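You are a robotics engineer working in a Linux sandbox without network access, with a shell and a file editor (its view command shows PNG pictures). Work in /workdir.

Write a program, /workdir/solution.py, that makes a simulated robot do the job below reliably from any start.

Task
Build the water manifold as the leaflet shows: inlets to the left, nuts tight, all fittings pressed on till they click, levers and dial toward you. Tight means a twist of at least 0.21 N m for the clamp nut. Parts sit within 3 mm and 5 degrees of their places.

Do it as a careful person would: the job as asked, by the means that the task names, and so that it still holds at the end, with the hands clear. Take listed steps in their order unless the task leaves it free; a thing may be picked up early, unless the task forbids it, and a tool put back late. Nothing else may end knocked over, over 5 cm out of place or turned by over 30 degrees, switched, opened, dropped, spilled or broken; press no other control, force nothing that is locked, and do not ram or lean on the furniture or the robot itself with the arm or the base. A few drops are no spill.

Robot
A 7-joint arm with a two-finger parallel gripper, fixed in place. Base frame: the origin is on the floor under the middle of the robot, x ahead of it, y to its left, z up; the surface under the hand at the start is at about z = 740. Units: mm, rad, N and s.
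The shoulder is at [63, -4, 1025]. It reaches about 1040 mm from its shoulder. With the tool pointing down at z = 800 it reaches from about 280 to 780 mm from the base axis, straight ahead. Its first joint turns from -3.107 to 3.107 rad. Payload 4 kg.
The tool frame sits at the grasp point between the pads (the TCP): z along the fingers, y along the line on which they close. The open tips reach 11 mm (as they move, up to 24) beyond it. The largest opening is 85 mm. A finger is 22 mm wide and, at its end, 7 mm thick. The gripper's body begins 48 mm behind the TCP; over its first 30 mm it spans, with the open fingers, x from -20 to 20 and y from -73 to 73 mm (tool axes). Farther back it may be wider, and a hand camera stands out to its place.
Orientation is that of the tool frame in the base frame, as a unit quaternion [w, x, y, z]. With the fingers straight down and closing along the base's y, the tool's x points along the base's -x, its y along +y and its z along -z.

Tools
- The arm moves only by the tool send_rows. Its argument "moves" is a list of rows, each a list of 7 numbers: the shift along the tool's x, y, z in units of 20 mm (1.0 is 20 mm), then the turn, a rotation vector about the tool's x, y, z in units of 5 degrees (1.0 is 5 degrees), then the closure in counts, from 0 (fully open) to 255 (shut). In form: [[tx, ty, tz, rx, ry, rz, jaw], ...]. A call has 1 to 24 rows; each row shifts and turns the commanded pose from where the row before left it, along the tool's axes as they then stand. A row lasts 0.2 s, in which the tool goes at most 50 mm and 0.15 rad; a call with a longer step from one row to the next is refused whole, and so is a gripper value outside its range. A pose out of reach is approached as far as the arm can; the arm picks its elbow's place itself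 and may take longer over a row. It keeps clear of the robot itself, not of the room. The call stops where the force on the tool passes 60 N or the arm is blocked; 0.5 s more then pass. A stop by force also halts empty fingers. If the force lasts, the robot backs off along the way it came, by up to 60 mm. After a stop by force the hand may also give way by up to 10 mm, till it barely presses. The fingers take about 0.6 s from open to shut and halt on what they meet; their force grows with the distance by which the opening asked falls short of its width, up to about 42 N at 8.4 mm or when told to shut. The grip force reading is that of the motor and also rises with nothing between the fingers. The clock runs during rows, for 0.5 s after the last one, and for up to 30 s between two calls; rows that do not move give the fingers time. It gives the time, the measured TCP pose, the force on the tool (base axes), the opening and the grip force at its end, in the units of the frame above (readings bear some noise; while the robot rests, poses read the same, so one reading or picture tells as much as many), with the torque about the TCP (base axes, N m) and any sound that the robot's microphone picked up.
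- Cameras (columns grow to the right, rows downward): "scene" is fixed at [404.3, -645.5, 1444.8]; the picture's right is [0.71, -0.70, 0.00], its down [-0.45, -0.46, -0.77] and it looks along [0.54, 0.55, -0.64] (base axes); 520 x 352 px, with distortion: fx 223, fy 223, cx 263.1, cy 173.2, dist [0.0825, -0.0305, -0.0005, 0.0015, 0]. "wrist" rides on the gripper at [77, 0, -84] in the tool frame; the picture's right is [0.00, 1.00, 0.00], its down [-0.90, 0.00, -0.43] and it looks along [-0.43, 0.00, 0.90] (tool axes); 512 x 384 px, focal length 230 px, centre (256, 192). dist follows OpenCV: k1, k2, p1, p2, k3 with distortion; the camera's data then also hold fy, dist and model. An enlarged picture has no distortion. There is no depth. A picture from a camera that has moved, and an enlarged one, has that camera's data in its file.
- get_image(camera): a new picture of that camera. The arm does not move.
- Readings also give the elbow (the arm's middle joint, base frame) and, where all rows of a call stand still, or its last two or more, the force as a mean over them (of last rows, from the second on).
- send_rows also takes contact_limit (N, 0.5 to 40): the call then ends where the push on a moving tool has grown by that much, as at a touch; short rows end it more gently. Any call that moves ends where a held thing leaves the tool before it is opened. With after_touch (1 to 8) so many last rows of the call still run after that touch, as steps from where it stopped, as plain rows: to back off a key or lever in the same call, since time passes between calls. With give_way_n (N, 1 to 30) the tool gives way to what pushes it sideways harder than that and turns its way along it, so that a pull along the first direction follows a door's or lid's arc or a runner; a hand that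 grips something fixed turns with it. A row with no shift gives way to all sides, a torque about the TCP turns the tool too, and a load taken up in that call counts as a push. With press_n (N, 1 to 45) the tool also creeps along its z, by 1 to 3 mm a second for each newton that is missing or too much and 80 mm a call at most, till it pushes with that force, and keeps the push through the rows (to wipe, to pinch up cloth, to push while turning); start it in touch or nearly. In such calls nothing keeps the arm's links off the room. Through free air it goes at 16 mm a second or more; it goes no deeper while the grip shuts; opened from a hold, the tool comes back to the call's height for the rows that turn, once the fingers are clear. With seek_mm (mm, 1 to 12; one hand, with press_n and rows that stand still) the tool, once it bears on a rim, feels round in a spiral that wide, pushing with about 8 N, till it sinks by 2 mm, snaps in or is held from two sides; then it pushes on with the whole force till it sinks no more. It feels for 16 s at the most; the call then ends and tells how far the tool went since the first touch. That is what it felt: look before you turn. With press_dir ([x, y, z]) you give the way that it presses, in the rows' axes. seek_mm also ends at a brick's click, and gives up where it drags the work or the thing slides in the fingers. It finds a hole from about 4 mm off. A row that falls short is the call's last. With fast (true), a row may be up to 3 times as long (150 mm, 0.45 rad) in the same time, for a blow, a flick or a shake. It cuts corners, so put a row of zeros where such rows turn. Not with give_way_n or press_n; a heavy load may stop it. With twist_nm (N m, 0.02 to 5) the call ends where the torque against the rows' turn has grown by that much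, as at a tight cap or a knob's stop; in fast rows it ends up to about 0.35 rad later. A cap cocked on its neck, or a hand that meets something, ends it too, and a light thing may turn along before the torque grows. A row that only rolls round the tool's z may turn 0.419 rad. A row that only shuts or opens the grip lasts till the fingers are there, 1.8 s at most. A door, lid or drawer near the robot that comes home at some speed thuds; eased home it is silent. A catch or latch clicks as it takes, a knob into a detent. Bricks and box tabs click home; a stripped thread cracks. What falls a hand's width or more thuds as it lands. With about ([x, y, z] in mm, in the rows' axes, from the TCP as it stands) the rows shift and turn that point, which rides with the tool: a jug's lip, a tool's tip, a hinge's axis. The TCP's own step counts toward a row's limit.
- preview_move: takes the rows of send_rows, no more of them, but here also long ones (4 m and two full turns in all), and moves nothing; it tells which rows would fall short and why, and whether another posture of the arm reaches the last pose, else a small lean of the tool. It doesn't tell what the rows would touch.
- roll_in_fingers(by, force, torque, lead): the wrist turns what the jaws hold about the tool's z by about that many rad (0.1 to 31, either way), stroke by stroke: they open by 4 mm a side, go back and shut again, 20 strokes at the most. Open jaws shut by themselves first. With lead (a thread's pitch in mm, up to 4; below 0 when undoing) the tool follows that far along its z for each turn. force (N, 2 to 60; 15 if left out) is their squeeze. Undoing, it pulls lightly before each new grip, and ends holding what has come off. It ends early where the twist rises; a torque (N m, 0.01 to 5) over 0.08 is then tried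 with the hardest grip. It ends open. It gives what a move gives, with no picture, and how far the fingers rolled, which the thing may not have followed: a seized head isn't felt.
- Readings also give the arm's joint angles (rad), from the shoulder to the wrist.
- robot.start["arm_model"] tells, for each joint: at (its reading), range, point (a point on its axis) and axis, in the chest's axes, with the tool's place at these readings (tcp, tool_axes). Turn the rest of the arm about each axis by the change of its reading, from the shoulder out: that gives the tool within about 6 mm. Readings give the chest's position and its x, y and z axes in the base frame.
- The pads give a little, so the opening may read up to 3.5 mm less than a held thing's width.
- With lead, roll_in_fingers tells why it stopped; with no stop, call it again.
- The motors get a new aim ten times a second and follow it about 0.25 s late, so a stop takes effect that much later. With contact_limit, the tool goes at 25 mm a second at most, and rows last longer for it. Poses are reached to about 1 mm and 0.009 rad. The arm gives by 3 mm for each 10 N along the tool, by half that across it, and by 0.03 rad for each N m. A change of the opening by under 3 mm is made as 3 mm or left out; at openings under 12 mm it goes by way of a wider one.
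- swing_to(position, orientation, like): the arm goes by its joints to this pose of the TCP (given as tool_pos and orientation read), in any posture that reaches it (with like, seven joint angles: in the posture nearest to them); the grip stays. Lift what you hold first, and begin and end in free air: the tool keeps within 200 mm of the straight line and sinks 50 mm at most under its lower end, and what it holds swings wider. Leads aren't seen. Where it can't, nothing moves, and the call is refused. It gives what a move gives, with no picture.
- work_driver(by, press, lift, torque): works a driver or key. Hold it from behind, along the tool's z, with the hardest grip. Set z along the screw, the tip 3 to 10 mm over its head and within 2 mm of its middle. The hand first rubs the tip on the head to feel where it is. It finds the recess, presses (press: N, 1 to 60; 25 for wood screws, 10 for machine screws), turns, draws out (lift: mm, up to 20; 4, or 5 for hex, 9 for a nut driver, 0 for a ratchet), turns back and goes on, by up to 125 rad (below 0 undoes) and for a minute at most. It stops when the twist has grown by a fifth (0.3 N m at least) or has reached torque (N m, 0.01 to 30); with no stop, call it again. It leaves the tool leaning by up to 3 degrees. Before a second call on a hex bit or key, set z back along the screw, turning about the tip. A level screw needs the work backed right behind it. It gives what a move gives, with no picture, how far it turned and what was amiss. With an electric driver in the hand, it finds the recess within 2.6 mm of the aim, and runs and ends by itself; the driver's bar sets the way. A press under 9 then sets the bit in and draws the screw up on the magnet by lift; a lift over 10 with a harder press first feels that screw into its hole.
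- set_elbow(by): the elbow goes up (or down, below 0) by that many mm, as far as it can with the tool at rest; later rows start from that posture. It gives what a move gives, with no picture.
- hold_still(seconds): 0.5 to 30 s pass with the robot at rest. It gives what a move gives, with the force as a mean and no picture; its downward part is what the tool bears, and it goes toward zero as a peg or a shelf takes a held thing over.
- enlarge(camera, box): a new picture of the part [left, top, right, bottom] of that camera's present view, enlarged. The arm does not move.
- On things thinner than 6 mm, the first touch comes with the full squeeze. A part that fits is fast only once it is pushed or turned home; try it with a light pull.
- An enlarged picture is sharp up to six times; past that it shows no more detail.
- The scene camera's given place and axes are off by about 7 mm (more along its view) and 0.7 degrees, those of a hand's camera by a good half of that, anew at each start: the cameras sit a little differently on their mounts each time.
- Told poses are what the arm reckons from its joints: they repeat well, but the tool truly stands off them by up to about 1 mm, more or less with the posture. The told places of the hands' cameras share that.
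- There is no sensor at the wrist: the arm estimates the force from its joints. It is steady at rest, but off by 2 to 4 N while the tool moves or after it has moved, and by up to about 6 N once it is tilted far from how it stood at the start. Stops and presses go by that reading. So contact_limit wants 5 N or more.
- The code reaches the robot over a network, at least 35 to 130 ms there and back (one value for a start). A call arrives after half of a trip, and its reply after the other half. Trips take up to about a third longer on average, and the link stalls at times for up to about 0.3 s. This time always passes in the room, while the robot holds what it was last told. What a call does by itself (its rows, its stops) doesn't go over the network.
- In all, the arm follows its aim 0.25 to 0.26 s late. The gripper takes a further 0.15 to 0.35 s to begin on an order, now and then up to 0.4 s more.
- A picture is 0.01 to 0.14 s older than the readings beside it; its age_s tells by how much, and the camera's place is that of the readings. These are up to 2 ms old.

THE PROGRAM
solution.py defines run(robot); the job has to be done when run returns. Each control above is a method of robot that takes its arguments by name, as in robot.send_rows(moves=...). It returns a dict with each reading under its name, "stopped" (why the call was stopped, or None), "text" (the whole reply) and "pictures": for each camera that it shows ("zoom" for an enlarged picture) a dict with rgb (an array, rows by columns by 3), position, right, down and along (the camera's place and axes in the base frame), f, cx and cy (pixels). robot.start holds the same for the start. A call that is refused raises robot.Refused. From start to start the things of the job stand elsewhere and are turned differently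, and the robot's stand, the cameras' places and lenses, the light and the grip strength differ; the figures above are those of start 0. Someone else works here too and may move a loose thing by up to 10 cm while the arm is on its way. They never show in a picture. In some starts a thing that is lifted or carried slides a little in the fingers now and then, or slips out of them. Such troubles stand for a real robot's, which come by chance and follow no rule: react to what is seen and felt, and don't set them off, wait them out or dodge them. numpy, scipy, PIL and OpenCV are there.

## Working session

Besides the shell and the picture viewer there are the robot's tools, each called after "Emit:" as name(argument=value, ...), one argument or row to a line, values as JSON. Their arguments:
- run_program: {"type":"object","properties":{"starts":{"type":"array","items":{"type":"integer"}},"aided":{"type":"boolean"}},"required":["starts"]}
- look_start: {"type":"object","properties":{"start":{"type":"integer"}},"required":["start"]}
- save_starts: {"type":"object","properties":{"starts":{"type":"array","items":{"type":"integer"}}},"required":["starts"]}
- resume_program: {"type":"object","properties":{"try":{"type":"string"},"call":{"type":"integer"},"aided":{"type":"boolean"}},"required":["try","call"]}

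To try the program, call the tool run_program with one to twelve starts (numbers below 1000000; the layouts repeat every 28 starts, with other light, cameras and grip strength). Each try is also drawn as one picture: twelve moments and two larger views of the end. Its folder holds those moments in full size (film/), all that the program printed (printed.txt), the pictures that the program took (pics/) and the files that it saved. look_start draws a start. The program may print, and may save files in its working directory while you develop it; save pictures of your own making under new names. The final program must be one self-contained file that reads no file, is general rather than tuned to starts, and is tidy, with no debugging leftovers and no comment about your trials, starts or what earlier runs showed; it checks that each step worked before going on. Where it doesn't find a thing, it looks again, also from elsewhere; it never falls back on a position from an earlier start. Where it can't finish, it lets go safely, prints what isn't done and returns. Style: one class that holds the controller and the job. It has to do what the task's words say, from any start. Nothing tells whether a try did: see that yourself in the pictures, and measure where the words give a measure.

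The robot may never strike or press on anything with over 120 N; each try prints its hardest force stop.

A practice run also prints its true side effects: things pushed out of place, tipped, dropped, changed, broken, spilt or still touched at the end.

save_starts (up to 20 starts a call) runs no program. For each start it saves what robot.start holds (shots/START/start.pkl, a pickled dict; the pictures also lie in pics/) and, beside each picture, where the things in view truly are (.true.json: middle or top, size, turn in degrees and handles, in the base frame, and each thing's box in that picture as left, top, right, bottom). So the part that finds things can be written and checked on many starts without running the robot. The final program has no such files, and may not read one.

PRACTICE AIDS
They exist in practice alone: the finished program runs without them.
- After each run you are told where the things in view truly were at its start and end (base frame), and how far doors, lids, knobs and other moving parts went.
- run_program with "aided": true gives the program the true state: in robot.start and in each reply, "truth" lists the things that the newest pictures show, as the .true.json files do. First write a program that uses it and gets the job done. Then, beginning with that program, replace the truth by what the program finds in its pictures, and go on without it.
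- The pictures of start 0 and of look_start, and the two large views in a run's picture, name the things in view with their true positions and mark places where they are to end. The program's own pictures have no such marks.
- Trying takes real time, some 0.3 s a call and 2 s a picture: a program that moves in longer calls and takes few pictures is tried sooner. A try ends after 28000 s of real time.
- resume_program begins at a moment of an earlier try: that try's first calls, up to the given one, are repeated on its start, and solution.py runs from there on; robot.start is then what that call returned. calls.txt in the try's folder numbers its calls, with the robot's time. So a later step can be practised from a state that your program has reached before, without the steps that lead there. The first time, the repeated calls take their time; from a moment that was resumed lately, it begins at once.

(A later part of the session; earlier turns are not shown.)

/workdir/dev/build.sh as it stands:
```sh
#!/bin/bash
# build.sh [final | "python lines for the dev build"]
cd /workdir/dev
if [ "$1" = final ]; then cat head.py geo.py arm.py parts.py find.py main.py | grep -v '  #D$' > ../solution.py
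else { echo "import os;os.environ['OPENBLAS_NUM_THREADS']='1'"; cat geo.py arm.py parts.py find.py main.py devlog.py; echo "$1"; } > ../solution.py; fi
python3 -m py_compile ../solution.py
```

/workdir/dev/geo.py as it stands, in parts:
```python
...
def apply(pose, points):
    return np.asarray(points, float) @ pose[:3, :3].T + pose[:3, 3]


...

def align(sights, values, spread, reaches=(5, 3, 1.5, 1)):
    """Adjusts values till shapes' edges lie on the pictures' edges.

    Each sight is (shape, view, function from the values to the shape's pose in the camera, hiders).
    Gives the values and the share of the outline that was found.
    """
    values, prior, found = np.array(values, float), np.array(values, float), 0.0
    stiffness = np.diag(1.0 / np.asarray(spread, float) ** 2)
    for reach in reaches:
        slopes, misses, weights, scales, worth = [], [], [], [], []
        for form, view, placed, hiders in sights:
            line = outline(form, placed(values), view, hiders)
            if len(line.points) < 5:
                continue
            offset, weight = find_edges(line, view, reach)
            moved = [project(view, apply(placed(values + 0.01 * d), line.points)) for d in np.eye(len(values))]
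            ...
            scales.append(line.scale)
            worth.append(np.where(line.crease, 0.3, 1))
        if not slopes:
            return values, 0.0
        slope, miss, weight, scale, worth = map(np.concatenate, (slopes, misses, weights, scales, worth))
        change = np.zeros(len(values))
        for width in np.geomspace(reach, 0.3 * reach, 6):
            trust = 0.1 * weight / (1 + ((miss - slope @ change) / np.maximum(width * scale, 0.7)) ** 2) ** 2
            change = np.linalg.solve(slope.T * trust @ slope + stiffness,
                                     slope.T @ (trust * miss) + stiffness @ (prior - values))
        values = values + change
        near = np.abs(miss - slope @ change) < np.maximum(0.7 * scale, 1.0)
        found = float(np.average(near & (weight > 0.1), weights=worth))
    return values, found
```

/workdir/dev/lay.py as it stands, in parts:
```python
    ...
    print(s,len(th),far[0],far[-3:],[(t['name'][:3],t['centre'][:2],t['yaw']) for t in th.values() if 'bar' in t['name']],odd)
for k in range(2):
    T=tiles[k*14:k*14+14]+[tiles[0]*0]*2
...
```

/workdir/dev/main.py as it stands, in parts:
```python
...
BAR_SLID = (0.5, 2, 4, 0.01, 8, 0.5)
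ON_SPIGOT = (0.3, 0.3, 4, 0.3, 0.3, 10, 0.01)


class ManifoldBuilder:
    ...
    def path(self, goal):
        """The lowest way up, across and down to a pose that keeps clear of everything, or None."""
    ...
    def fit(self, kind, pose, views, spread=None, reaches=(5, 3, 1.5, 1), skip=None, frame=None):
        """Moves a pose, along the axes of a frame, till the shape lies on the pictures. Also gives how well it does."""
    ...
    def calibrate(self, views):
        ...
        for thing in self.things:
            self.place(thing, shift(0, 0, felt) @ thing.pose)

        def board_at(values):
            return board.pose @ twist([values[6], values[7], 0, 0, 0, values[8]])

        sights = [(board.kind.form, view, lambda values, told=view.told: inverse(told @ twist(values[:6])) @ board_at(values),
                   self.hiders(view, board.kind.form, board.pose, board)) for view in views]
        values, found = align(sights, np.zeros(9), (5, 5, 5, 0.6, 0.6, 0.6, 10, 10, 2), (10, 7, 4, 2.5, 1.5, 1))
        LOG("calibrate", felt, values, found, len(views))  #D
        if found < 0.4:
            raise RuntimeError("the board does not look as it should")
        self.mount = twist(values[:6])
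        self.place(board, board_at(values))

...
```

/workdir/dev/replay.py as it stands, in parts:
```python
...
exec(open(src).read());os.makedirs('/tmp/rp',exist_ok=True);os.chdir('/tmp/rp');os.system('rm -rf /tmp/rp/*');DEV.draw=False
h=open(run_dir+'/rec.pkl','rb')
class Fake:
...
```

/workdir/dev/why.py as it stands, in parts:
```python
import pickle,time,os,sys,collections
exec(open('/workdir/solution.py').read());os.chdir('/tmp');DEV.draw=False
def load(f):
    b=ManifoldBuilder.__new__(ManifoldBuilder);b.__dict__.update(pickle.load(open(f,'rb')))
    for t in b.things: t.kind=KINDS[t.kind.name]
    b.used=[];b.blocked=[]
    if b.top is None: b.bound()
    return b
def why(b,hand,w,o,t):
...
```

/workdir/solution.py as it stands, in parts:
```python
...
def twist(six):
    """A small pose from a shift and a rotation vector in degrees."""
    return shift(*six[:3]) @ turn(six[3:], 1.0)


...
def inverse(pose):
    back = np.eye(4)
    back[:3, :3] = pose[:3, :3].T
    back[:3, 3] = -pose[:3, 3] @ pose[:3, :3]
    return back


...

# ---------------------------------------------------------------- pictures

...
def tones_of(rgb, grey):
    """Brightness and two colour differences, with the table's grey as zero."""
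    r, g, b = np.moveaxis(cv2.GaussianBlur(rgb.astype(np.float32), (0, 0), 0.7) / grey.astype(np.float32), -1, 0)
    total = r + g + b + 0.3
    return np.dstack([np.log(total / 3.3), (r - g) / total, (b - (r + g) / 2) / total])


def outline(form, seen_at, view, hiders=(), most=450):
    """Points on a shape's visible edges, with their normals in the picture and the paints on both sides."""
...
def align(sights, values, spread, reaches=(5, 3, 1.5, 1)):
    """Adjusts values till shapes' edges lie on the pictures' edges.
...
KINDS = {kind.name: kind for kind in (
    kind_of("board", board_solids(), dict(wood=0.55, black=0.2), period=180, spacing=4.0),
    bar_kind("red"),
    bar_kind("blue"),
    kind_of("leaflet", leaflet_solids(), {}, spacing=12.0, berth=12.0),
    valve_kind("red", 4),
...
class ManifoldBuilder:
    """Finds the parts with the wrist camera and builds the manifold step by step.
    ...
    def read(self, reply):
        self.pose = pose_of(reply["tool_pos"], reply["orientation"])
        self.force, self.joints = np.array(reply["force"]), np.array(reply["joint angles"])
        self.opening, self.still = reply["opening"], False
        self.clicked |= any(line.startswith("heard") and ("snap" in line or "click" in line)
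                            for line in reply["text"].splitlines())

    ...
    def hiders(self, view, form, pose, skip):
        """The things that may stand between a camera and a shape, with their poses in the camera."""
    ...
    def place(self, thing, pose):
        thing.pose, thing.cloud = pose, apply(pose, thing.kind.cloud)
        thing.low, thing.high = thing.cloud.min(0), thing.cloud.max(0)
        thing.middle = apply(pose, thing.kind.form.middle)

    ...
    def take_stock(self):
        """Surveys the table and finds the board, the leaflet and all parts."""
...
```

```bash
cd /workdir; grep -n -B8 -A8 -m1 "NOPATH\|TROUB" runs/029_start50/log.txt | cut -c1-170; echo; sed -n '/step 3/,$p' runs/029_start52/log.txt | cut -c1-170; echo; sed -n '/step 1/,$p' runs/029_start55/log.txt | cut -c1-170
```

```text
82-#291 738s p80 roll 3.03 the twist at the wrist rose to the torque asked for 8.74
83-#296 744s p82 inspect nut [0.4 -0.0 0.2 0.0 -0.1 59.4] 0.73
84-#296 744s p82 == step 6 red valve cpu 17.09
85-#296 744s p82 plan red valve [234.1 358.5 749.7] (to [605.2 217.0 739.4] up) yaw -79 lean 25 w 28 q [-0.0 0.0 1.2 -0.1]
86-#300 751s p84 plan red valve [232.8 359.1 749.9] (to [605.2 217.0 739.4] up) yaw -79 lean 25 w 20 q [-0.1 -1.1 0.4 -1.1]
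87-#305 759s p84 pick red valve 13.60 [-0.4 -0.0 0.1 -0.1 -0.1 0.1]
88-#306 760s p84   > send_rows stopped in row 4: the held thing left the tool; the commanded pose is now the measured one () [1.3 -0.2 -0.8]
89-#306 760s p84 DROP red valve [233.0 327.4 792.6]
90:#306 760s p84 TROUBLE InterruptedError() ((move 809) (send 799) (<genexpr> 799) (call 782))
91-#313 770s p87 find red valve ((1.42 90) (1.22 90) (0.79 0) (0.69 89) (0.68 0) (0.67 89))
92-#313 770s p87 plan red valve [243.4 352.6 749.6] (to [605.2 217.0 739.4] up) yaw -82 lean 25 w 28 q [-0.4 0.0 1.0 -0.1]
93-#317 778s p89 plan red valve [242.7 352.5 749.8] (to [605.2 217.0 739.4] up) yaw -81 lean 25 w 20 q [-0.1 -1.0 0.4 -1.1]
94-#323 788s p89 pick red valve 13.60 [-0.3 0.1 -0.4 0.3 -0.1 -0.1]
95-#329 802s p89 TROUBLE InterruptedError() ((persist 1669) (advance 1651) (put_down 1424) (travel 900))
96-#330 803s p89 AWRY [-0.5 2.0 -2.5 1.7 -1.6 -1.6 3.0]
97-#331 805s p89 TROUBLE Refused('it found no way there; nothing moved') ((rise 911) (call 773) (call 67) (_answer 53))
98-#331 805s p89 AWRY [-0.4 1.8 -2.5 1.7 -1.7 -1.6 2.9]

#133 187s p36 == step 3 strap cpu 11.33
#133 187s p36 plan strap [820.1 195.2 744.9] rake yaw -5 lean 25 w 40 q [-0.1 0.1 1.0 -0.4]
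#137 193s p38 plan strap [822.0 196.2 744.9] rake yaw -5 lean 25 w 40 q [0.2 -0.0 0.8 -0.4]
#145 206s p38 plan strap [782.0 200.5 744.9] (to [700.0 220.0 739.9] up) yaw 84 lean 25 w 37 q [0.2 -0.0 0.7 -0.5]
#150 213s p40 plan strap [781.0 200.2 744.9] (to [700.0 220.0 739.9] up) yaw 84 lean 25 w 37 q [-0.4 -0.0 1.3 1.4]
#155 220s p40 pick strap 22.10 [-0.0 -0.4 -0.0 0.2 -0.2 -0.0]
#157 223s p40   > send_rows stopped in row 4: the held thing left the tool; the commanded pose is now the measured one () [-0.3 -1.1 0.7]
#157 223s p40 DROP strap [769.4 191.6 831.5]
#157 223s p40 TROUBLE InterruptedError() ((move 809) (send 799) (<genexpr> 799) (call 782))
#163 230s p43 find strap ((1.30 13) (1.23 0) (0.74 0) (0.71 11))
#163 230s p43 plan blue valve [798.7 45.6 750.1] (to [682.2 79.5 752.4] lying) yaw -33 lean 14 w 73 q [-0.0 0.0 1.0 -0.1]
#167 235s p45 plan blue valve [800.4 46.5 750.1] (to [682.2 79.5 752.4] lying) yaw -33 lean 14 w 73 q [0.2 -0.0 1.1 -0.7]
#172 243s p45 pick blue valve 57.90 [-0.5 -0.6 0.3 -0.2 -0.1 0.3]
#176 247s p47 grasp blue valve [0.1 -0.4 0.7 -0.0 1.7 -0.2] 0.95
#179 251s p47 down [0.1 -0.2 0.1] [-0.9 0.1 -0.9] [-0.1 -1.2 0.6]
#182 255s p47 plan blue valve [660.0 60.0 750.4] (to [689.0 65.7 752.4] lying) yaw -59 lean 0 w 73 q [0.4 -0.0 1.0 -1.3]
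#185 257s p49 plan blue valve [658.9 59.4 750.9] (to [631.0 54.3 752.4] lying) yaw -60 lean 0 w 73 q [0.3 -0.2 1.2 -1.0]
#192 267s p49 pick blue valve 57.60 [0.2 0.1 -0.3 0.4 -0.1 0.0]
#197 275s p51 grasp blue valve [1.1 -0.6 1.8 -0.3 -4.4 0.2] 0.93
#200 280s p51 down [-0.1 0.2 0.1] [0.2 0.2 -0.7] [1.6 -0.7 0.5]
#203 283s p51 plan blue valve [660.0 60.0 750.4] (to [629.0 85.7 752.4] lying) yaw 90 lean 0 w 73 q [-0.4 0.3 1.2 1.3]
#205 283s p53 plan blue valve [660.4 61.8 751.0] (to [572.0 89.5 752.4] lying) yaw 90 lean 0 w 73 q [-0.4 0.3 1.2 1.3]
#212 293s p53 pick blue valve 57.90 [0.5 -0.2 0.0 -0.2 -0.0 0.2]
#216 297s p55 grasp blue valve [-0.5 -0.4 0.1 0.1 -5.0 -0.3] 0.91
#219 301s p55 down [0.0 -0.0 -0.1] [-0.1 -0.5 0.2] [-0.9 -0.7 2.2]
#222 305s p55 TROUBLE RuntimeError('no strap can be taken from where it lies') ((do_step 1678) (persist 1669) (advance 1634) (plan 1384))
#223 308s p55 end

#64 96s p23 == step 1 blue bar cpu 9.97
#64 96s p23 plan blue bar [568.2 0.7 762.1] mount yaw -89 lean 0 w 40 q [0.5 -0.3 1.0 -1.3]
#67 99s p24 plan blue bar [566.8 3.7 762.1] mount yaw -89 lean 0 w 32 q [0.5 -0.3 1.0 -1.3]
#75 109s p24 pick blue bar 26.00 [0.4 -0.3 -0.7 0.1 -0.4 -0.2]
#77 113s p24   > send_rows stopped in row 10: the held thing left the tool; the commanded pose is now the measured one () [1.1 0.6 -0.2]
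#77 113s p24 DROP blue bar [438.4 -0.1 876.0]
#77 113s p24 TROUBLE InterruptedError() ((move 809) (send 799) (<genexpr> 799) (call 782))
#83 121s p27 find blue bar ((1.28 90) (1.17 93) (0.96 85))
#83 121s p27 plan blue bar [570.6 16.6 755.3] (to [622.5 7.0 755.6] lying) yaw -3 lean 0 w 30 q [0.4 0.1 1.0 -0.2]
#85 130s p28 plan blue bar [571.5 15.7 755.4] (to [622.5 7.0 755.6] lying) yaw -3 lean 0 w 30 q [0.4 -0.3 1.0 0.1]
#90 141s p28 pick blue bar 14.70 [0.4 0.2 -1.0 -0.0 -0.1 0.3]
#93 145s p29 grasp blue bar [-1.0 -0.1 -0.2 0.0 -8.0 -0.2] 0.71
#96 149s p29 down [0.3 0.1 0.2] [0.4 -0.1 -0.9] [0.7 1.5 -0.2]
#99 153s p29 plan blue bar [600.0 20.0 755.6] (to [622.5 7.0 755.6] lying) yaw 0 lean 0 w 30 q [0.5 -0.4 0.8 0.3]
#101 158s p30 LOST blue bar [600.0 20.0 755.6] 0.38 True
#101 158s p30 find blue bar ((1.08 80) (1.07 80) (0.93 90))
#101 158s p30 plan blue bar [599.2 19.4 754.3] (to [622.5 7.0 755.6] lying) yaw 0 lean 0 w 30 q [0.5 -0.4 1.0 0.3]
#108 173s p30 pick blue bar 14.70 [0.4 -0.4 -0.1 0.2 0.0 -0.2]
#111 177s p31 grasp blue bar [1.7 -0.4 4.7 0.0 4.5 0.4] 0.77
#114 181s p31 down [0.2 -0.0 0.0] [0.3 -0.1 -0.7] [0.5 -1.1 2.3]
#117 185s p31 TROUBLE RuntimeError('no blue bar can be taken from where it lies') ((do_step 1678) (persist 1669) (advance 1634) (plan 1384))
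#118 194s p31 end
```

```bash
cd /workdir; ls runs/029_start57/fits | grep -i "004[14]_.*\(board\|redbar\)" | head -20; grep calibrate runs/029_start*/log.txt runs/027_start1/log.txt | cut -d' ' -f1,4- | cut -c10-; cat dev/mont.py
```

```text
0041_028_redbar_81.jpg
0044_077_redbar_16.jpg
0044_078_redbar_72.jpg
0044_079_redbar_64.jpg
0044_080_redbar_64.jpg
0044_081_redbar_62.jpg
0044_082_redbar_66.jpg
0044_083_redbar_74.jpg
0044_084_redbar_47.jpg
0044_085_redbar_37.jpg
0044_086_redbar_47.jpg
0044_087_redbar_51.jpg
0044_088_redbar_14.jpg
0044_089_redbar_18.jpg
0044_090_redbar_18.jpg
0044_091_redbar_12.jpg
0044_092_redbar_21.jpg
0044_093_redbar_63.jpg
0044_094_redbar_48.jpg
0044_095_redbar_41.jpg
start48/log.txt:#38 calibrate -0.14 [-0.7 2.4 -1.6 0.1 -0.1 -0.5 -3.6 0.3 0.7] 0.75 7
start49/log.txt:#38 calibrate -0.24 [1.9 -1.4 -2.8 0.2 -0.1 0.1 1.5 -0.0 -0.1] 0.69 7
start50/log.txt:#42 calibrate -0.64 [0.4 -4.3 5.1 -0.1 0.1 -0.2 3.4 -0.7 0.2] 0.67 7
start51/log.txt:#38 calibrate -0.24 [0.8 -0.4 4.2 -0.4 -0.2 -0.2 -3.1 -0.9 0.2] 0.64 7
start52/log.txt:#38 calibrate -0.14 [-4.1 0.2 1.9 0.1 -0.4 0.1 -0.4 7.2 -0.2] 0.69 7
start53/log.txt:#38 calibrate -0.14 [-1.6 1.2 -5.7 0.2 0.1 -0.3 0.4 1.2 0.2] 0.60 7
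start54/log.txt:#38 calibrate -0.54 [-1.5 -2.1 3.5 -0.0 -0.4 0.2 1.8 4.9 -0.3] 0.68 8
start55/log.txt:#41 calibrate -0.44 [-1.4 -1.3 4.3 -0.3 -0.3 -0.7 -2.7 2.7 1.0] 0.63 9
start56/log.txt:#40 calibrate -0.14 [1.2 -1.8 1.3 -0.0 -0.4 -0.1 0.1 1.8 -0.1] 0.63 7
start57/log.txt:#41 calibrate -0.64 [4.4 -1.7 6.3 0.1 0.0 0.7 0.7 -4.3 -0.5] 0.49 9
start58/log.txt:#38 calibrate -0.34 [4.1 0.2 8.6 0.1 0.1 -0.0 -0.2 -6.7 -0.2] 0.66 7
start59/log.txt:#41 calibrate -1.04 [-0.1 -3.3 4.9 -0.1 -0.1 0.1 2.7 1.0 0.2] 0.59 7
start1/log.txt:#39 calibrate -0.44 [0.6 -1.3 8.7 -0.1 -0.2 0.1 -0.5 0.8 0.4] 0.72 8
import sys
from PIL import Image, ImageDraw
def mont(files,cols,out='/tmp/a.png',scale=1):
    ims=[Image.open(f).convert('RGB') for f in files]
    if scale!=1: ims=[m.resize((int(m.width*scale),int(m.height*scale)),Image.LANCZOS) for m in ims]
    w=max(m.width for m in ims);h=max(m.height for m in ims)
    W=Image.new('RGB',(w*cols,h*((len(ims)+cols-1)//cols)))
    for i,m in enumerate(ims):
        ImageDraw.Draw(m).text((3,3),files[i].split('/')[-1],fill=(255,255,0))
        W.paste(m,(w*(i%cols),h*(i//cols)))
    W.save(out)
if __name__=='__main__':
    mont(sys.argv[3:],int(sys.argv[1]),scale=float(sys.argv[2]))
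```

```bash
cd /workdir/runs/029_start57; python3 ../../dev/mont.py 3 1 fits/0041_028* fits/0044_077* fits/0044_083* fits/0074_*_32.jpg pics/0{17,19}_wrist.png 2>&1 | tail -1; ls pics | head -30 | tr '\n' ' '; sed -n 12,20p log.txt | cut -c1-150
```

```text
FileNotFoundError: [Errno 2] No such file or directory: 'pics/017_wrist.png'
000_scene.json 000_scene.png 000_wrist.json 000_wrist.png 004_wrist.json 004_wrist.png 005_zoom.json 005_zoom.png 006_zoom.json 006_zoom.png 008_wrist.json 008_wrist.png 010_zoom.json 010_zoom.png 011_zoom.json 011_zoom.png 013_wrist.json 013_wrist.png 014_zoom.json 014_zoom.png 015_zoom.json 015_zoom.png 019_wrist.json 019_wrist.png 020_zoom.json 020_zoom.png 021_zoom.json 021_zoom.png 026_wrist.json 026_wrist.png #41 68s p20 == step 0 red bar cpu 8.88
#41 68s p20 plan red bar [685.1 -10.4 761.9] mount yaw 268 lean 0 w 40 q [0.5 -0.3 0.9 -1.3]
#44 76s p21 LOST red bar [685.1 -10.4 761.9] 0.16 True
#44 76s p21 find red bar ((1.14 0) (1.11 89) (1.08 2))
#44 76s p21 plan cap [754.2 78.6 752.3] (to [520.0 280.0 739.4] up) yaw 269 lean 0 w 40 q [0.5 -0.4 1.3 -1.3]
#47 89s p23 LOST cap [754.2 78.6 752.3] 0.16 True
#47 89s p23 find cap ((1.58 0) (1.43 0) (1.00 179) (0.89 90))
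#47 89s p23 plan cap [735.5 80.1 752.3] (to [520.0 280.0 739.4] up) yaw 0 lean 0 w 40 q [0.5 -0.4 1.5 -1.6]
#50 102s p25 LOST cap [735.5 80.1 752.3] 0.23 True
```

View /tmp/a.png

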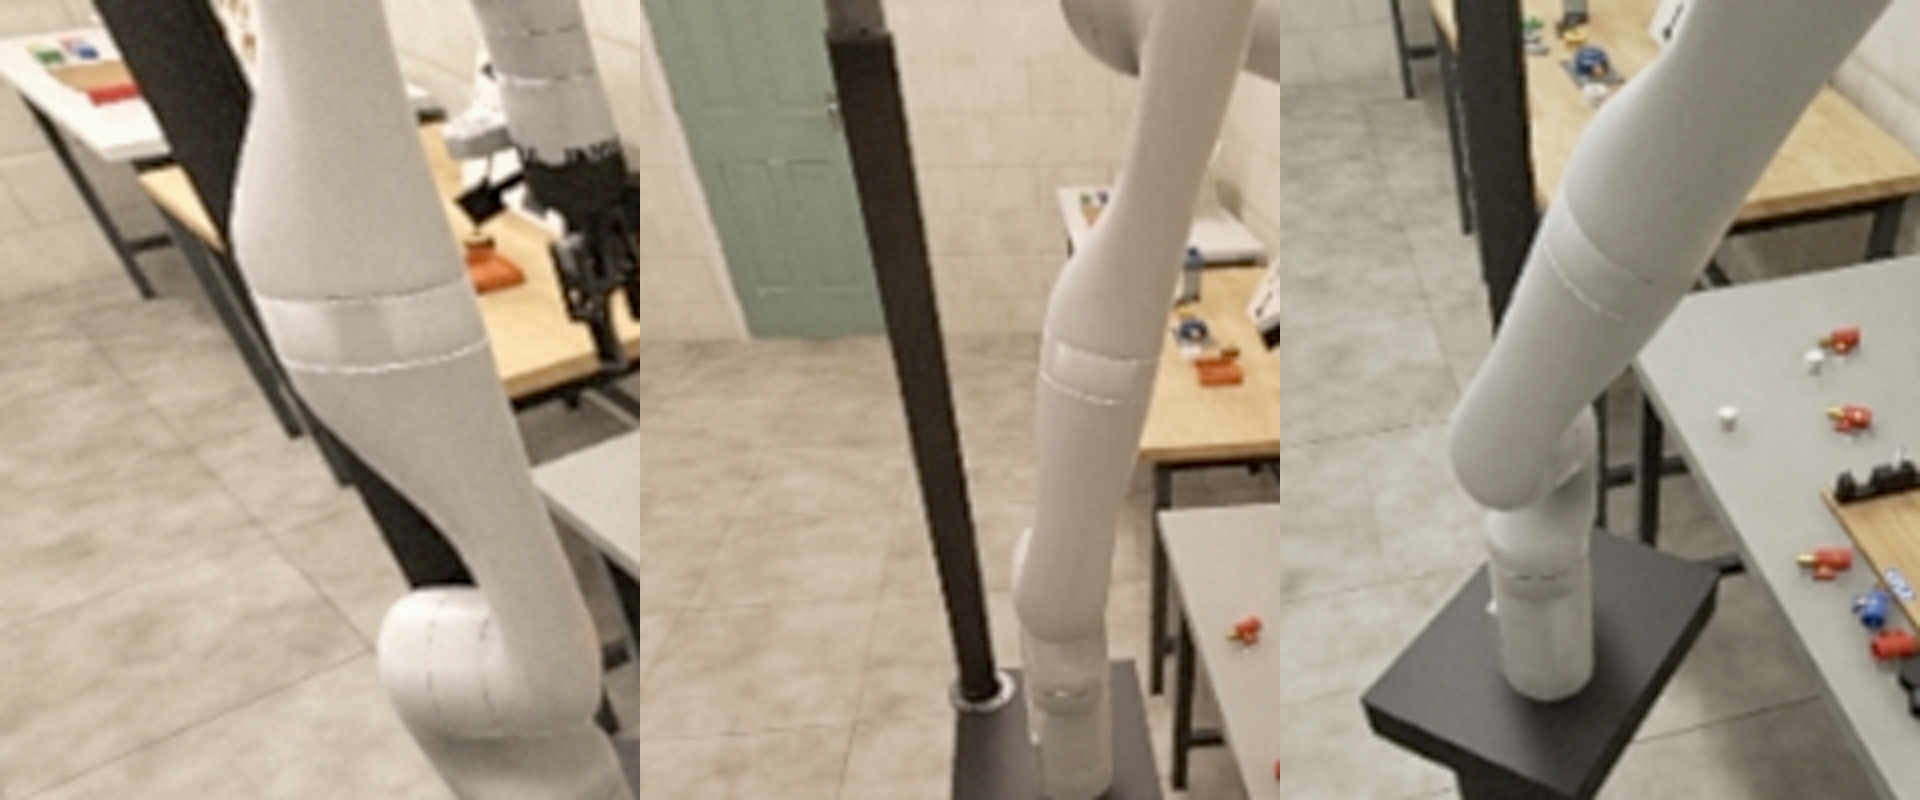

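```bash
cd /workdir; cat > /tmp/cal_dump.py <<'E'
# dump the inputs of the calibration fit of each run
import sys,glob,pickle,os
for d in sys.argv[1:]:
    G={};exec(open(d+'/solution.py').read(),G);os.chdir('/tmp');G['DEV'].draw=False;G['DEV'].call=lambda *a:0;G['DEV'].chart=lambda *a:0
    cv2=G['cv2'];h=open(d+'/rec.pkl','rb')
    class Done(Exception): pass
    class Fake:
        class Refused(Exception): pass
        start=pickle.load(h)
        def __getattr__(s,name):
            def f(**a):
                c,args,r=pickle.load(h);assert c==name,(c,name)
                for p in r['pictures'].values(): p['rgb']=cv2.imdecode(p['rgb'],1)
                return r
            return f
    al=G['align']
    def spy(sights,values,*a):
        if len(values)==9:
            b=sys._getframe(1).f_locals;s=b['self']
            vs=[dict(v.__dict__,tones=None) for v in b['views']]
            pickle.dump(dict(views=vs,things=[(t.kind.name,t.pose) for t in s.things]),open('/tmp/cal/%s.pkl'%d.split('/')[-1],'wb'));raise Done
        return al(sights,values,*a)
    G['align']=spy
    try: G['ManifoldBuilder'](Fake()).take_stock()
    except Done: pass
    except Exception as e: print(d,repr(e)[:80])
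E
mkdir -p /tmp/cal; (timeout 550 python3 /tmp/cal_dump.py /workdir/runs/029_start* /workdir/runs/028_start2[0125] & timeout 550 python3 /tmp/cal_dump.py /workdir/runs/027_start* /workdir/runs/026_start*; wait); ls /tmp/cal | wc -l
cat > /tmp/cal.py <<'E'
exec(open('/workdir/dev/why.py').read())
def case(f):
    c=pickle.load(open(f,'rb'));b=ManifoldBuilder.__new__(ManifoldBuilder);b.held=None;b.things=[]
    for n,p in c['things']:
        t=Record(kind=KINDS[n]);b.place(t,p);b.things.append(t)
    views=[Record(**v) for v in c['views']]
    for v in views: v.tones=tones_of(v.rgb,v.grey)
    board=b.things[0]
    def board_at(values): return board.pose @ twist([values[6], values[7], 0, 0, 0, values[8]])
    sights=[(board.kind.form, view, lambda values, told=view.told: inverse(told @ twist(values[:6])) @ board_at(values), b.hiders(view, board.kind.form, board.pose, board)) for view in views]
    return b,views,sights
SP=(5, 5, 5, 0.6, 0.6, 0.6, 10, 10, 2)
def draw(sights,values):
    ims=[]
    for form,v,pl,hid in sights:
        line=outline(form,pl(values),v,hid);im=v.rgb.copy()
        for p in line.pixels: cv2.circle(im,tuple(np.round(p*16).astype(int)),8,(0,255,0),-1,cv2.LINE_8,4)
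        ims.append(im[...,::-1])
    ims=ims[-6:];cv2.imwrite('/tmp/a.png',np.vstack([np.hstack(ims[:3]),np.hstack(ims[3:])]))
E
cat > /tmp/c1.py <<'E'
exec(open('/tmp/cal.py').read())
b,views,sights=case('/tmp/cal/029_start57.pkl')
v,f=align(sights,np.zeros(9),SP,(10,7,4,2.5,1.5,1));print(v.round(1),f);draw(sights,v)
for r in ((20,14,10,7,4,2.5,1.5,1),(16,16,16,10,10,7,4,2.5,1.5,1)):
    v,f=align(sights,np.zeros(9),SP,r);print(v.round(1),f)
E
timeout 200 python3 /tmp/c1.py
```

```text
36
[ 4.4 -1.7  6.3  0.1  0.   0.7  0.7 -4.3 -0.5] 0.4923636764624799
[-3.9  4.3  9.7 -0.3  0.  -0.3 -7.9  5.2  0.5] 0.7579115872429504
[-3.9  4.2  9.7 -0.3  0.  -0.3 -7.9  5.2  0.5] 0.7604564611934046
```

View /tmp/a.png

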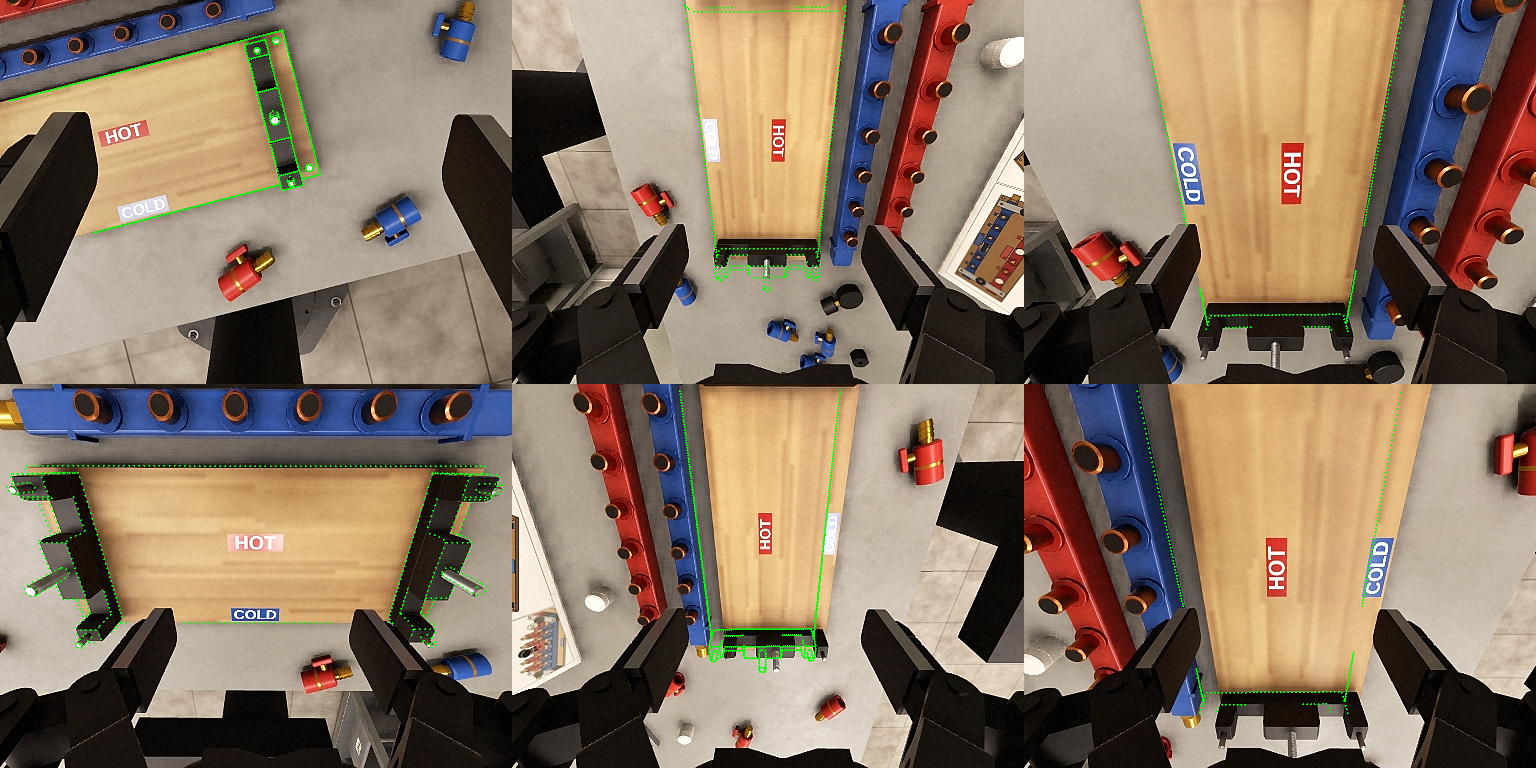

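```bash
cd /workdir; cat > /tmp/c2.py <<'E'
exec(open('/tmp/cal.py').read())
import glob
rng=np.random.default_rng(int(sys.argv[1]))
for f in sorted(glob.glob('/tmp/cal/*.pkl'))[int(sys.argv[1])::2]:
    b,views,sights=case(f);t0=time.process_time()
    R=(24,16,12,8,5,3,2,1.5,1)
    v,fd=align(sights,np.zeros(9),SP,R);t=time.process_time()-t0;v0,f0=align(sights,np.zeros(9),SP,(10,7,4,2.5,1.5,1));bad=[]
    for k in range(3):
        e=np.r_[rng.normal(0,(6,6,8,.6,.6,.6)),0,0,0];e[6:8]=rng.normal(0,9,2)
        S=[(a,b_,(lambda x,p=p:p(x+v+e)),h) for a,b_,p,h in sights]
        w,g=align(S,np.zeros(9),SP,R)
        if g<fd-.04: bad.append((e[[0,1,2,6,7]].round().tolist(),round(g,2)))
    print(f[9:-4],v[:6].round(1),'%.2f'%fd,'old %.2f'%f0,np.abs(v-v0)[:3].max().round(1),'t%.1f'%t,bad)
E
(timeout 570 python3 /tmp/c2.py 0 > /tmp/o0 & timeout 570 python3 /tmp/c2.py 1 > /tmp/o1; wait); sort /tmp/o0 /tmp/o1
```

```text
026_start1 [ 0.5 -0.9  8.9 -0.  -0.2  0. ] 0.71 old 0.71 0.3 t0.5 [([1.0, -1.0, 5.0, 12.0, 9.0], 0.34)]
026_start2 [-6.1  2.2  2.2 -0.4 -0.1 -0.2] 0.70 old 0.70 0.0 t0.5 []
026_start3 [ 0.3 -1.4 -1.8  0.  -0.  -0.1] 0.68 old 0.68 0.1 t0.5 []
026_start4 [ 3.8  0.2  1.9 -0.4  0.4  0.1] 0.71 old 0.71 0.1 t0.5 [([-16.0, -11.0, -1.0, 19.0, -10.0], 0.44), ([-2.0, 12.0, 5.0, 2.0, 1.0], 0.66)]
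026_start6 [-3.  -1.3 12.6  0.4  0.3  0.7] 0.70 old 0.70 0.0 t0.6 [([3.0, 4.0, -9.0, 16.0, -4.0], 0.62)]
026_start7 [-2.1 -4.4  0.1 -0.2  0.   0.4] 0.62 old 0.62 0.1 t0.4 []
026_start8 [-1.2 -3.1  2.3  0.  -0.1 -0.6] 0.80 old 0.80 0.2 t0.5 [([6.0, -4.0, 15.0, 0.0, 18.0], 0.49), ([1.0, -4.0, -3.0, 5.0, 12.0], 0.47)]
026_start9 [ 0.1 -3.5  3.4 -0.1 -0.2  0.1] 0.70 old 0.69 0.0 t0.5 [([-5.0, 5.0, 2.0, -1.0, -4.0], 0.66)]
027_start1 [ 0.5 -1.4  8.7 -0.1 -0.2  0.1] 0.74 old 0.72 0.1 t0.5 [([1.0, -4.0, -11.0, -1.0, -10.0], 0.68), ([-0.0, 1.0, 6.0, 8.0, 10.0], 0.33)]
027_start10 [-1.7  0.2 -1.1 -0.1  0.2 -0.4] 0.67 old 0.67 0.0 t0.6 []
027_start11 [ 5.2  1.9  3.3 -0.3 -0.1 -0.1] 0.83 old 0.83 0.0 t0.6 []
027_start12 [-0.4  0.6  0.9 -0.1 -0.1 -0.1] 0.70 old 0.70 0.2 t0.5 [([9.0, -9.0, -20.0, -11.0, 5.0], 0.4), ([-2.0, -6.0, 0.0, -0.0, -0.0], 0.45)]
027_start13 [ 0.8 -4.8  1.5  0.   0.3 -0.4] 0.79 old 0.79 0.0 t0.6 []
027_start14 [ 1.2  4.1  1.5 -0.3 -0.   0.4] 0.76 old 0.76 0.0 t0.5 [([5.0, -1.0, -5.0, 18.0, 2.0], 0.4)]
027_start15 [-1.2  2.1 -2.7 -0.1  0.4  0.1] 0.79 old 0.78 0.0 t0.6 []
027_start16 [ 0.5  5.3  1.5 -0.1  0.4 -0.3] 0.68 old 0.68 0.0 t0.6 []
027_start17 [-2.3 -6.2  5.2  0.2 -0.   0.1] 0.74 old 0.75 0.0 t0.5 []
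027_start18 [-1.3 -1.5  5.   0.2  0.6 -0.4] 0.67 old 0.67 0.0 t0.6 [([6.0, -16.0, 0.0, 5.0, -10.0], 0.4)]
027_start6 [-3.1 -1.3 12.8  0.5  0.4  0.6] 0.72 old 0.72 0.0 t0.6 [([7.0, 10.0, -10.0, -28.0, -10.0], 0.53)]
027_start7 [-1.3 -5.2  0.  -0.3 -0.1  0.1] 0.59 old 0.60 0.0 t0.4 []
028_start20 [-0.9 -2.6 -0.7 -0.1 -0.4 -0.3] 0.70 old 0.70 0.0 t0.5 [([8.0, -2.0, 7.0, -3.0, 23.0], 0.39), ([-2.0, -7.0, 2.0, 7.0, 8.0], 0.41)]
028_start21 [-1.5  1.3  1.2 -0.  -0.6  0.1] 0.68 old 0.69 0.1 t0.5 []
028_start22 [ 2.8 -1.5 10.5  0.1  0.1  0.5] 0.82 old 0.82 0.0 t0.6 [([-0.0, 5.0, -5.0, 25.0, 9.0], 0.31)]
028_start25 [-1.1  1.8  5.6 -0.3 -0.2  0.3] 0.66 old 0.67 0.1 t0.5 [([-15.0, 19.0, -6.0, -16.0, 6.0], 0.46)]
029_start48 [-0.8  2.4 -1.6  0.1 -0.1 -0.5] 0.75 old 0.75 0.0 t0.5 [([-2.0, 2.0, -10.0, 5.0, -34.0], 0.42)]
029_start49 [ 1.9 -1.4 -2.8  0.2 -0.1  0. ] 0.68 old 0.69 0.0 t0.5 []
029_start50 [ 0.4 -4.4  5.1 -0.1  0.1 -0.2] 0.67 old 0.67 0.1 t0.5 []
029_start51 [ 0.7 -0.3  4.3 -0.4 -0.2 -0.2] 0.64 old 0.64 0.1 t0.5 []
029_start52 [-4.1  0.3  1.9  0.1 -0.4  0.2] 0.67 old 0.69 0.1 t0.5 [([2.0, -6.0, 10.0, 13.0, 3.0], 0.26), ([-1.0, -9.0, -2.0, -14.0, 18.0], 0.6), ([-2.0, -5.0, 12.0, 8.0, 9.0], 0.4)]
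029_start53 [-1.6  1.  -5.8  0.2  0.1 -0.2] 0.59 old 0.60 0.2 t0.4 [([1.0, 4.0, 1.0, -0.0, -15.0], 0.22), ([5.0, 2.0, 7.0, 5.0, -4.0], 0.21)]
029_start54 [-1.5 -2.2  3.5 -0.  -0.4  0.2] 0.69 old 0.68 0.1 t0.6 [([-8.0, 12.0, 8.0, 1.0, -6.0], 0.28)]
029_start55 [-1.5 -1.3  4.3 -0.3 -0.3 -0.6] 0.63 old 0.63 0.1 t0.7 [([4.0, 6.0, -6.0, 6.0, -11.0], 0.22)]
029_start56 [ 1.3 -1.8  1.2 -0.  -0.4 -0.1] 0.63 old 0.63 0.1 t0.5 [([-5.0, -3.0, -8.0, 7.0, -4.0], 0.55), ([-1.0, -3.0, 4.0, 3.0, 4.0], 0.49)]
029_start57 [-3.8  4.2  9.7 -0.3  0.  -0.3] 0.76 old 0.49 8.2 t0.7 []
029_start58 [4.  0.1 8.6 0.1 0.1 0. ] 0.66 old 0.66 0.1 t0.5 [([-3.0, 5.0, 8.0, 10.0, -3.0], 0.2), ([13.0, -2.0, -9.0, 18.0, -8.0], 0.47)]
029_start59 [-0.3 -2.9  5.1  0.  -0.1  0.2] 0.59 old 0.59 0.5 t0.5 []
```

```bash
cd /workdir; cat > /tmp/c2.py <<'E'
exec(open('/tmp/cal.py').read())
import glob
rng=np.random.default_rng(int(sys.argv[1]))
def multi(S,b,views):
    M=(inverse(b.things[0].pose)@views[0].told)[:2,:3]
    starts=[np.r_[dx,dy,0,0,0,0,M@(dx,dy,0),0] for dx,dy in product((0,7,-7),repeat=2)]
    return max((align(S,s,SP,(12,8,5,3,2,1.5,1)) for s in starts),key=lambda f:f[1])
for f in sorted(glob.glob('/tmp/cal/*.pkl'))[int(sys.argv[1])::2]:
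    b,views,sights=case(f);t0=time.process_time()
    v,fd=multi(sights,b,views);t=time.process_time()-t0;v0,f0=align(sights,np.zeros(9),SP,(24,16,12,8,5,3,2,1.5,1));bad=[]
    B=b.things[0].pose@twist([v[6],v[7],0,0,0,v[8]]);T=views[0].told@twist(v[:6])
    for k in range(4):
        e=np.r_[rng.normal(0,(6,6,8,.6,.6,.6)),0,0,0]
        c=apply(T@twist(e[:6])@inverse(T),B[:3,3]);eye=(T@twist(e[:6]))[:3,3];c=eye+(c-eye)*(B[2,3]-eye[2])/(c[2]-eye[2]);e[6:8]=apply(inverse(B),c)[:2]
        S=[(a,b_,(lambda x,p=p:p(x+v+e)),h) for a,b_,p,h in sights]
        w,g=multi(S,b,views)
        if np.abs((w+e)[:3]).max()>.7: bad.append((e[[0,1,2,6,7]].round().tolist(),round(g,2),np.abs((w+e)[:3]).max().round(1)))
    print(f[9:-4],'%.2f'%fd,'old %.2f'%f0,np.abs(v-v0)[:3].max().round(1),'t%.1f'%t,bad)
E
(timeout 570 python3 /tmp/c2.py 0 > /tmp/o0 & timeout 570 python3 /tmp/c2.py 1 > /tmp/o1; wait); sort /tmp/o0 /tmp/o1 | sed 's/np.float64//g' | awk '{printf "%s; ", $0}'
```

```text
026_start1 0.71 old 0.71 0.2 t3.3 []; 026_start2 0.73 old 0.70 0.5 t3.4 []; 026_start3 0.69 old 0.68 0.3 t3.2 [([5.0, 1.0, -6.0, -8.0, 0.0], 0.67, (0.8)), ([8.0, 5.0, 2.0, -7.0, -11.0], 0.61, (1.2))]; 026_start4 0.71 old 0.71 0.0 t3.4 [([-16.0, -11.0, -1.0, 9.0, 15.0], 0.74, (1.0)), ([13.0, -7.0, -3.0, 17.0, -15.0], 0.49, (9.9)), ([-3.0, -10.0, 1.0, 11.0, 9.0], 0.72, (0.8)), ([-0.0, -6.0, -1.0, 6.0, -0.0], 0.72, (0.9))]; 026_start6 0.71 old 0.70 0.1 t5.1 []; 026_start7 0.63 old 0.62 0.1 t3.6 [([0.0, 2.0, -8.0, -9.0, -5.0], 0.61, (1.0)), ([1.0, 5.0, -13.0, -4.0, -10.0], 0.62, (0.8))]; 026_start8 0.80 old 0.80 0.1 t3.8 []; 026_start9 0.71 old 0.70 0.5 t4.0 [([-1.0, -3.0, 6.0, 5.0, 8.0], 0.69, (1.0)), ([5.0, 2.0, -1.0, -3.0, -13.0], 0.68, (0.7))]; 027_start1 0.73 old 0.74 0.2 t4.2 []; 027_start10 0.68 old 0.67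 0.5 t5.3 [([0.0, 0.0, -6.0, 7.0, 7.0], 0.67, (0.9))]; 027_start11 0.84 old 0.83 0.1 t5.1 []; 027_start12 0.71 old 0.70 0.4 t4.0 [([9.0, -9.0, -20.0, 1.0, -24.0], 0.64, (1.1)), ([-2.0, 2.0, -1.0, -6.0, 5.0], 0.7, (0.7))]; 027_start13 0.79 old 0.79 0.1 t5.1 []; 027_start14 0.76 old 0.76 0.2 t4.1 []; 027_start15 0.79 old 0.79 0.1 t5.2 []; 027_start16 0.68 old 0.68 0.0 t5.1 [([-10.0, 5.0, -5.0, -16.0, 3.0], 0.69, (1.1))]; 027_start17 0.75 old 0.74 0.2 t4.1 [([7.0, -0.0, -2.0, 8.0, -3.0], 0.77, (0.9))]; 027_start18 0.67 old 0.67 0.2 t4.3 [([6.0, -16.0, 0.0, 8.0, -11.0], 0.68, (1.5)), ([3.0, -6.0, 15.0, 19.0, 4.0], 0.39, (27.8))]; 027_start6 0.73 old 0.72 0.2 t4.8 [([-0.0, -3.0, -7.0, 17.0, -0.0], 0.48, (6.1))]; 027_start7 0.61 old 0.59 0.4 t3.4 [([-7.0, -4.0, 3.0, 6.0, 8.0], 0.58, (0.8))]; 028_start20 0.70 old 0.70 0.2 t4.2 []; 028_start21 0.69 old 0.68 0.2 t4.9 [([3.0, -1.0, -7.0, 4.0, 5.0], 0.66, (1.0))]; 028_start22 0.82 old 0.82 0.1 t4.9 []; 028_start25 0.67 old 0.66 0.2 t4.7 [([-4.0, 2.0, -20.0, 11.0, 5.0], 0.62, (1.0))]; 029_start48 0.76 old 0.75 0.3 t4.3 [([7.0, 4.0, 4.0, -22.0, -9.0], 0.75, (1.5))]; 029_start49 0.69 old 0.68 0.2 t4.2 []; 029_start50 0.69 old 0.67 0.2 t4.5 []; 029_start51 0.65 old 0.64 0.7 t4.7 [([-4.0, -5.0, -3.0, 4.0, 11.0], 0.61, (1.1)), ([-10.0, 8.0, -1.0, -12.0, 14.0], 0.62, (1.4)), ([-1.0, -6.0, -7.0, 4.0, 5.0], 0.62, (1.7)), ([7.0, 0.0, 4.0, -6.0, -10.0], 0.63, (1.2))]; 029_start52 0.68 old 0.67 0.7 t4.5 [([2.0, -6.0, 10.0, -1.0, 4.0], 0.68, (0.7)), ([10.0, 4.0, -12.0, 5.0, -10.0], 0.67, (2.3)), ([9.0, -0.0, -3.0, 0.0, -13.0], 0.67, (0.9))]; 029_start53 0.60 old 0.59 0.3 t3.9 [([-8.0, -3.0, 2.0, 7.0, 7.0], 0.57, (1.2)), ([5.0, -2.0, 7.0, -2.0, -8.0], 0.59, (0.7))]; 029_start54 0.69 old 0.69 0.2 t3.1 []; 029_start55 0.63 old 0.63 0.4 t5.7 [([4.0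, -7.0, 4.0, 18.0, -12.0], 0.44, (15.6))]; 029_start56 0.64 old 0.63 0.2 t2.6 [([-9.0, 13.0, -11.0, -15.0, 11.0], 0.63, (0.8))]; 029_start57 0.77 old 0.76 0.1 t3.7 []; 029_start58 0.66 old 0.66 0.2 t2.8 [([-9.0, 8.0, 9.0, -8.0, -3.0], 0.66, (0.8)), ([-7.0, -1.0, 9.0, -1.0, -3.0], 0.67, (0.9))]; 029_start59 0.60 old 0.59 0.7 t2.4 [([7.0, -6.0, -18.0, 4.0, 0.0], 0.59, (1.2)), ([-7.0, 6.0, 7.0, -7.0, 4.0], 0.59, (1.1)), ([6.0, -4.0, 2.0, 3.0, -16.0], 0.6, (0.7))]; 
```

```bash
cd /workdir; python3 - <<'E'
import sys;sys.path.insert(0,'dev');from ed import *
sub('geo.py',[('''def align(sights, values, spread, reaches=(5, 3, 1.5, 1)):
    """Adjusts values till shapes' edges lie on the pictures' edges.
''','''def align(sights, values, spread, reaches=(5, 3, 1.5, 1)):
    """Adjusts values, which are expected within a spread of zero, till shapes' edges lie on the pictures' edges.
'''),
("    values, prior, found = np.array(values, float), np.array(values, float), 0.0\n","    values, found = np.array(values, float), 0.0\n"),
('''            change = np.linalg.solve(slope.T * trust @ slope + stiffness,
                                     slope.T @ (trust * miss) + stiffness @ (prior - values))
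''','''            change = np.linalg.solve(slope.T * trust @ slope + stiffness, slope.T @ (trust * miss) - stiffness @ values)
''')])
sub('main.py',[('''        values, found = align(sights, np.zeros(9), (5, 5, 5, 0.6, 0.6, 0.6, 10, 10, 2), (10, 7, 4, 2.5, 1.5, 1))
''','''        along = (inverse(board.pose) @ views[0].told)[:2, :2]
        starts = [np.r_[aside, 0, 0, 0, 0, along @ aside, 0] for aside in product((0, 6, -6, 12, -12), repeat=2)]
        values, _ = max((align(sights, start, MOUNTED, (11, 7, 4, 2, 1.5)) for start in starts), key=lambda fit: fit[1])
        values, found = align(sights, values, MOUNTED, (4, 2.5, 1.5, 1.5, 1, 1))
'''),
('''        if found < 0.4:
            raise RuntimeError("the board does not look as it should")
''','''        if found < 0.45:
            raise InterruptedError
'''),
("ON_SPIGOT = (0.3, 0.3, 4, 0.3, 0.3, 10, 0.01)\n","ON_SPIGOT = (0.3, 0.3, 4, 0.3, 0.3, 10, 0.01)\nMOUNTED = (5, 5, 6, 0.6, 0.6, 0.6, 10, 10, 2)      # the camera on the hand, and the board on the table\n")])
E
dev/build.sh; python3 - <<'E'
import re
s=open('/tmp/c2.py').read()
s=s.replace("product((0,7,-7),repeat=2)","product((0,6,-6,12,-12),repeat=2)").replace("return max((align(S,s,SP,(12,8,5,3,2,1.5,1)) for s in starts),key=lambda f:f[1])","return align(S,max((align(S,s,MOUNTED,(11,7,4,2,1.5)) for s in starts),key=lambda f:f[1])[0],MOUNTED,(4,2.5,1.5,1.5,1,1))").replace("range(4)","range(2)").replace(">.7:",">1.5:")
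open('/tmp/c2.py','w').write(s)
E
(timeout 570 python3 /tmp/c2.py 0 > /tmp/o0 & timeout 570 python3 /tmp/c2.py 1 > /tmp/o1; wait); sort /tmp/o0 /tmp/o1 | sed 's/np.float64//g; s/_start/_/; s/\[\]//' | awk '{printf "%s; ", $0}'
```

```text
026_1 0.71 old 0.71 0.2 t5.7 ; 026_2 0.70 old 0.70 0.0 t5.9 ; 026_3 0.67 old 0.68 0.1 t5.7 ; 026_4 0.70 old 0.71 0.1 t6.3 ; 026_6 0.70 old 0.70 0.1 t7.0 ; 026_7 0.62 old 0.62 0.4 t5.3 ; 026_8 0.79 old 0.80 0.1 t5.6 ; 026_9 0.69 old 0.70 0.0 t6.2 ; 027_1 0.73 old 0.74 0.1 t5.9 ; 027_10 0.67 old 0.67 0.1 t7.1 ; 027_11 0.83 old 0.83 0.0 t7.2 ; 027_12 0.70 old 0.70 0.2 t6.0 ; 027_13 0.79 old 0.79 0.0 t7.7 ; 027_14 0.76 old 0.76 0.0 t6.5 ; 027_15 0.79 old 0.79 0.0 t7.9 ; 027_16 0.68 old 0.68 0.0 t7.1 ; 027_17 0.75 old 0.74 0.0 t6.3 ; 027_18 0.67 old 0.67 0.2 t6.7 ; 027_6 0.73 old 0.72 0.0 t7.1 ; 027_7 0.60 old 0.59 0.1 t5.2 ; 028_20 0.70 old 0.70 0.1 t6.4 ; 028_21 0.69 old 0.68 0.1 t6.3 [([9.0, -9.0, -20.0, 9.0, -26.0], 0.65, (1.7))]; 028_22 0.81 old 0.82 0.0 t7.7 ; 028_25 0.66 old 0.66 0.1 t6.6 ; 029_48 0.75 old 0.75 0.0 t7.1 ; 029_49 0.68 old 0.68 0.1 t6.6 ; 029_50 0.68 old 0.67 0.1 t6.7 ; 029_51 0.63 old 0.64 0.6 t7.1 ; 029_52 0.68 old 0.67 0.3 t7.1 ; 029_53 0.60 old 0.59 0.3 t5.7 ; 029_54 0.68 old 0.69 0.2 t7.7 ; 029_55 0.63 old 0.63 0.1 t8.4 ; 029_56 0.63 old 0.63 0.4 t6.3 [([7.0, -0.0, -2.0, 9.0, 2.0], 0.6, (1.8))]; 029_57 0.75 old 0.76 0.3 t8.7 [([6.0, -16.0, 0.0, 10.0, -10.0], 0.77, (1.7))]; 029_58 0.67 old 0.66 0.2 t6.6 [([1.0, 14.0, -6.0, -12.0, -3.0], 0.67, (1.6))]; 029_59 0.59 old 0.59 0.4 t5.4 [([3.0, -4.0, -2.0, -2.0, -3.0], 0.58, (1.5))]; 
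```

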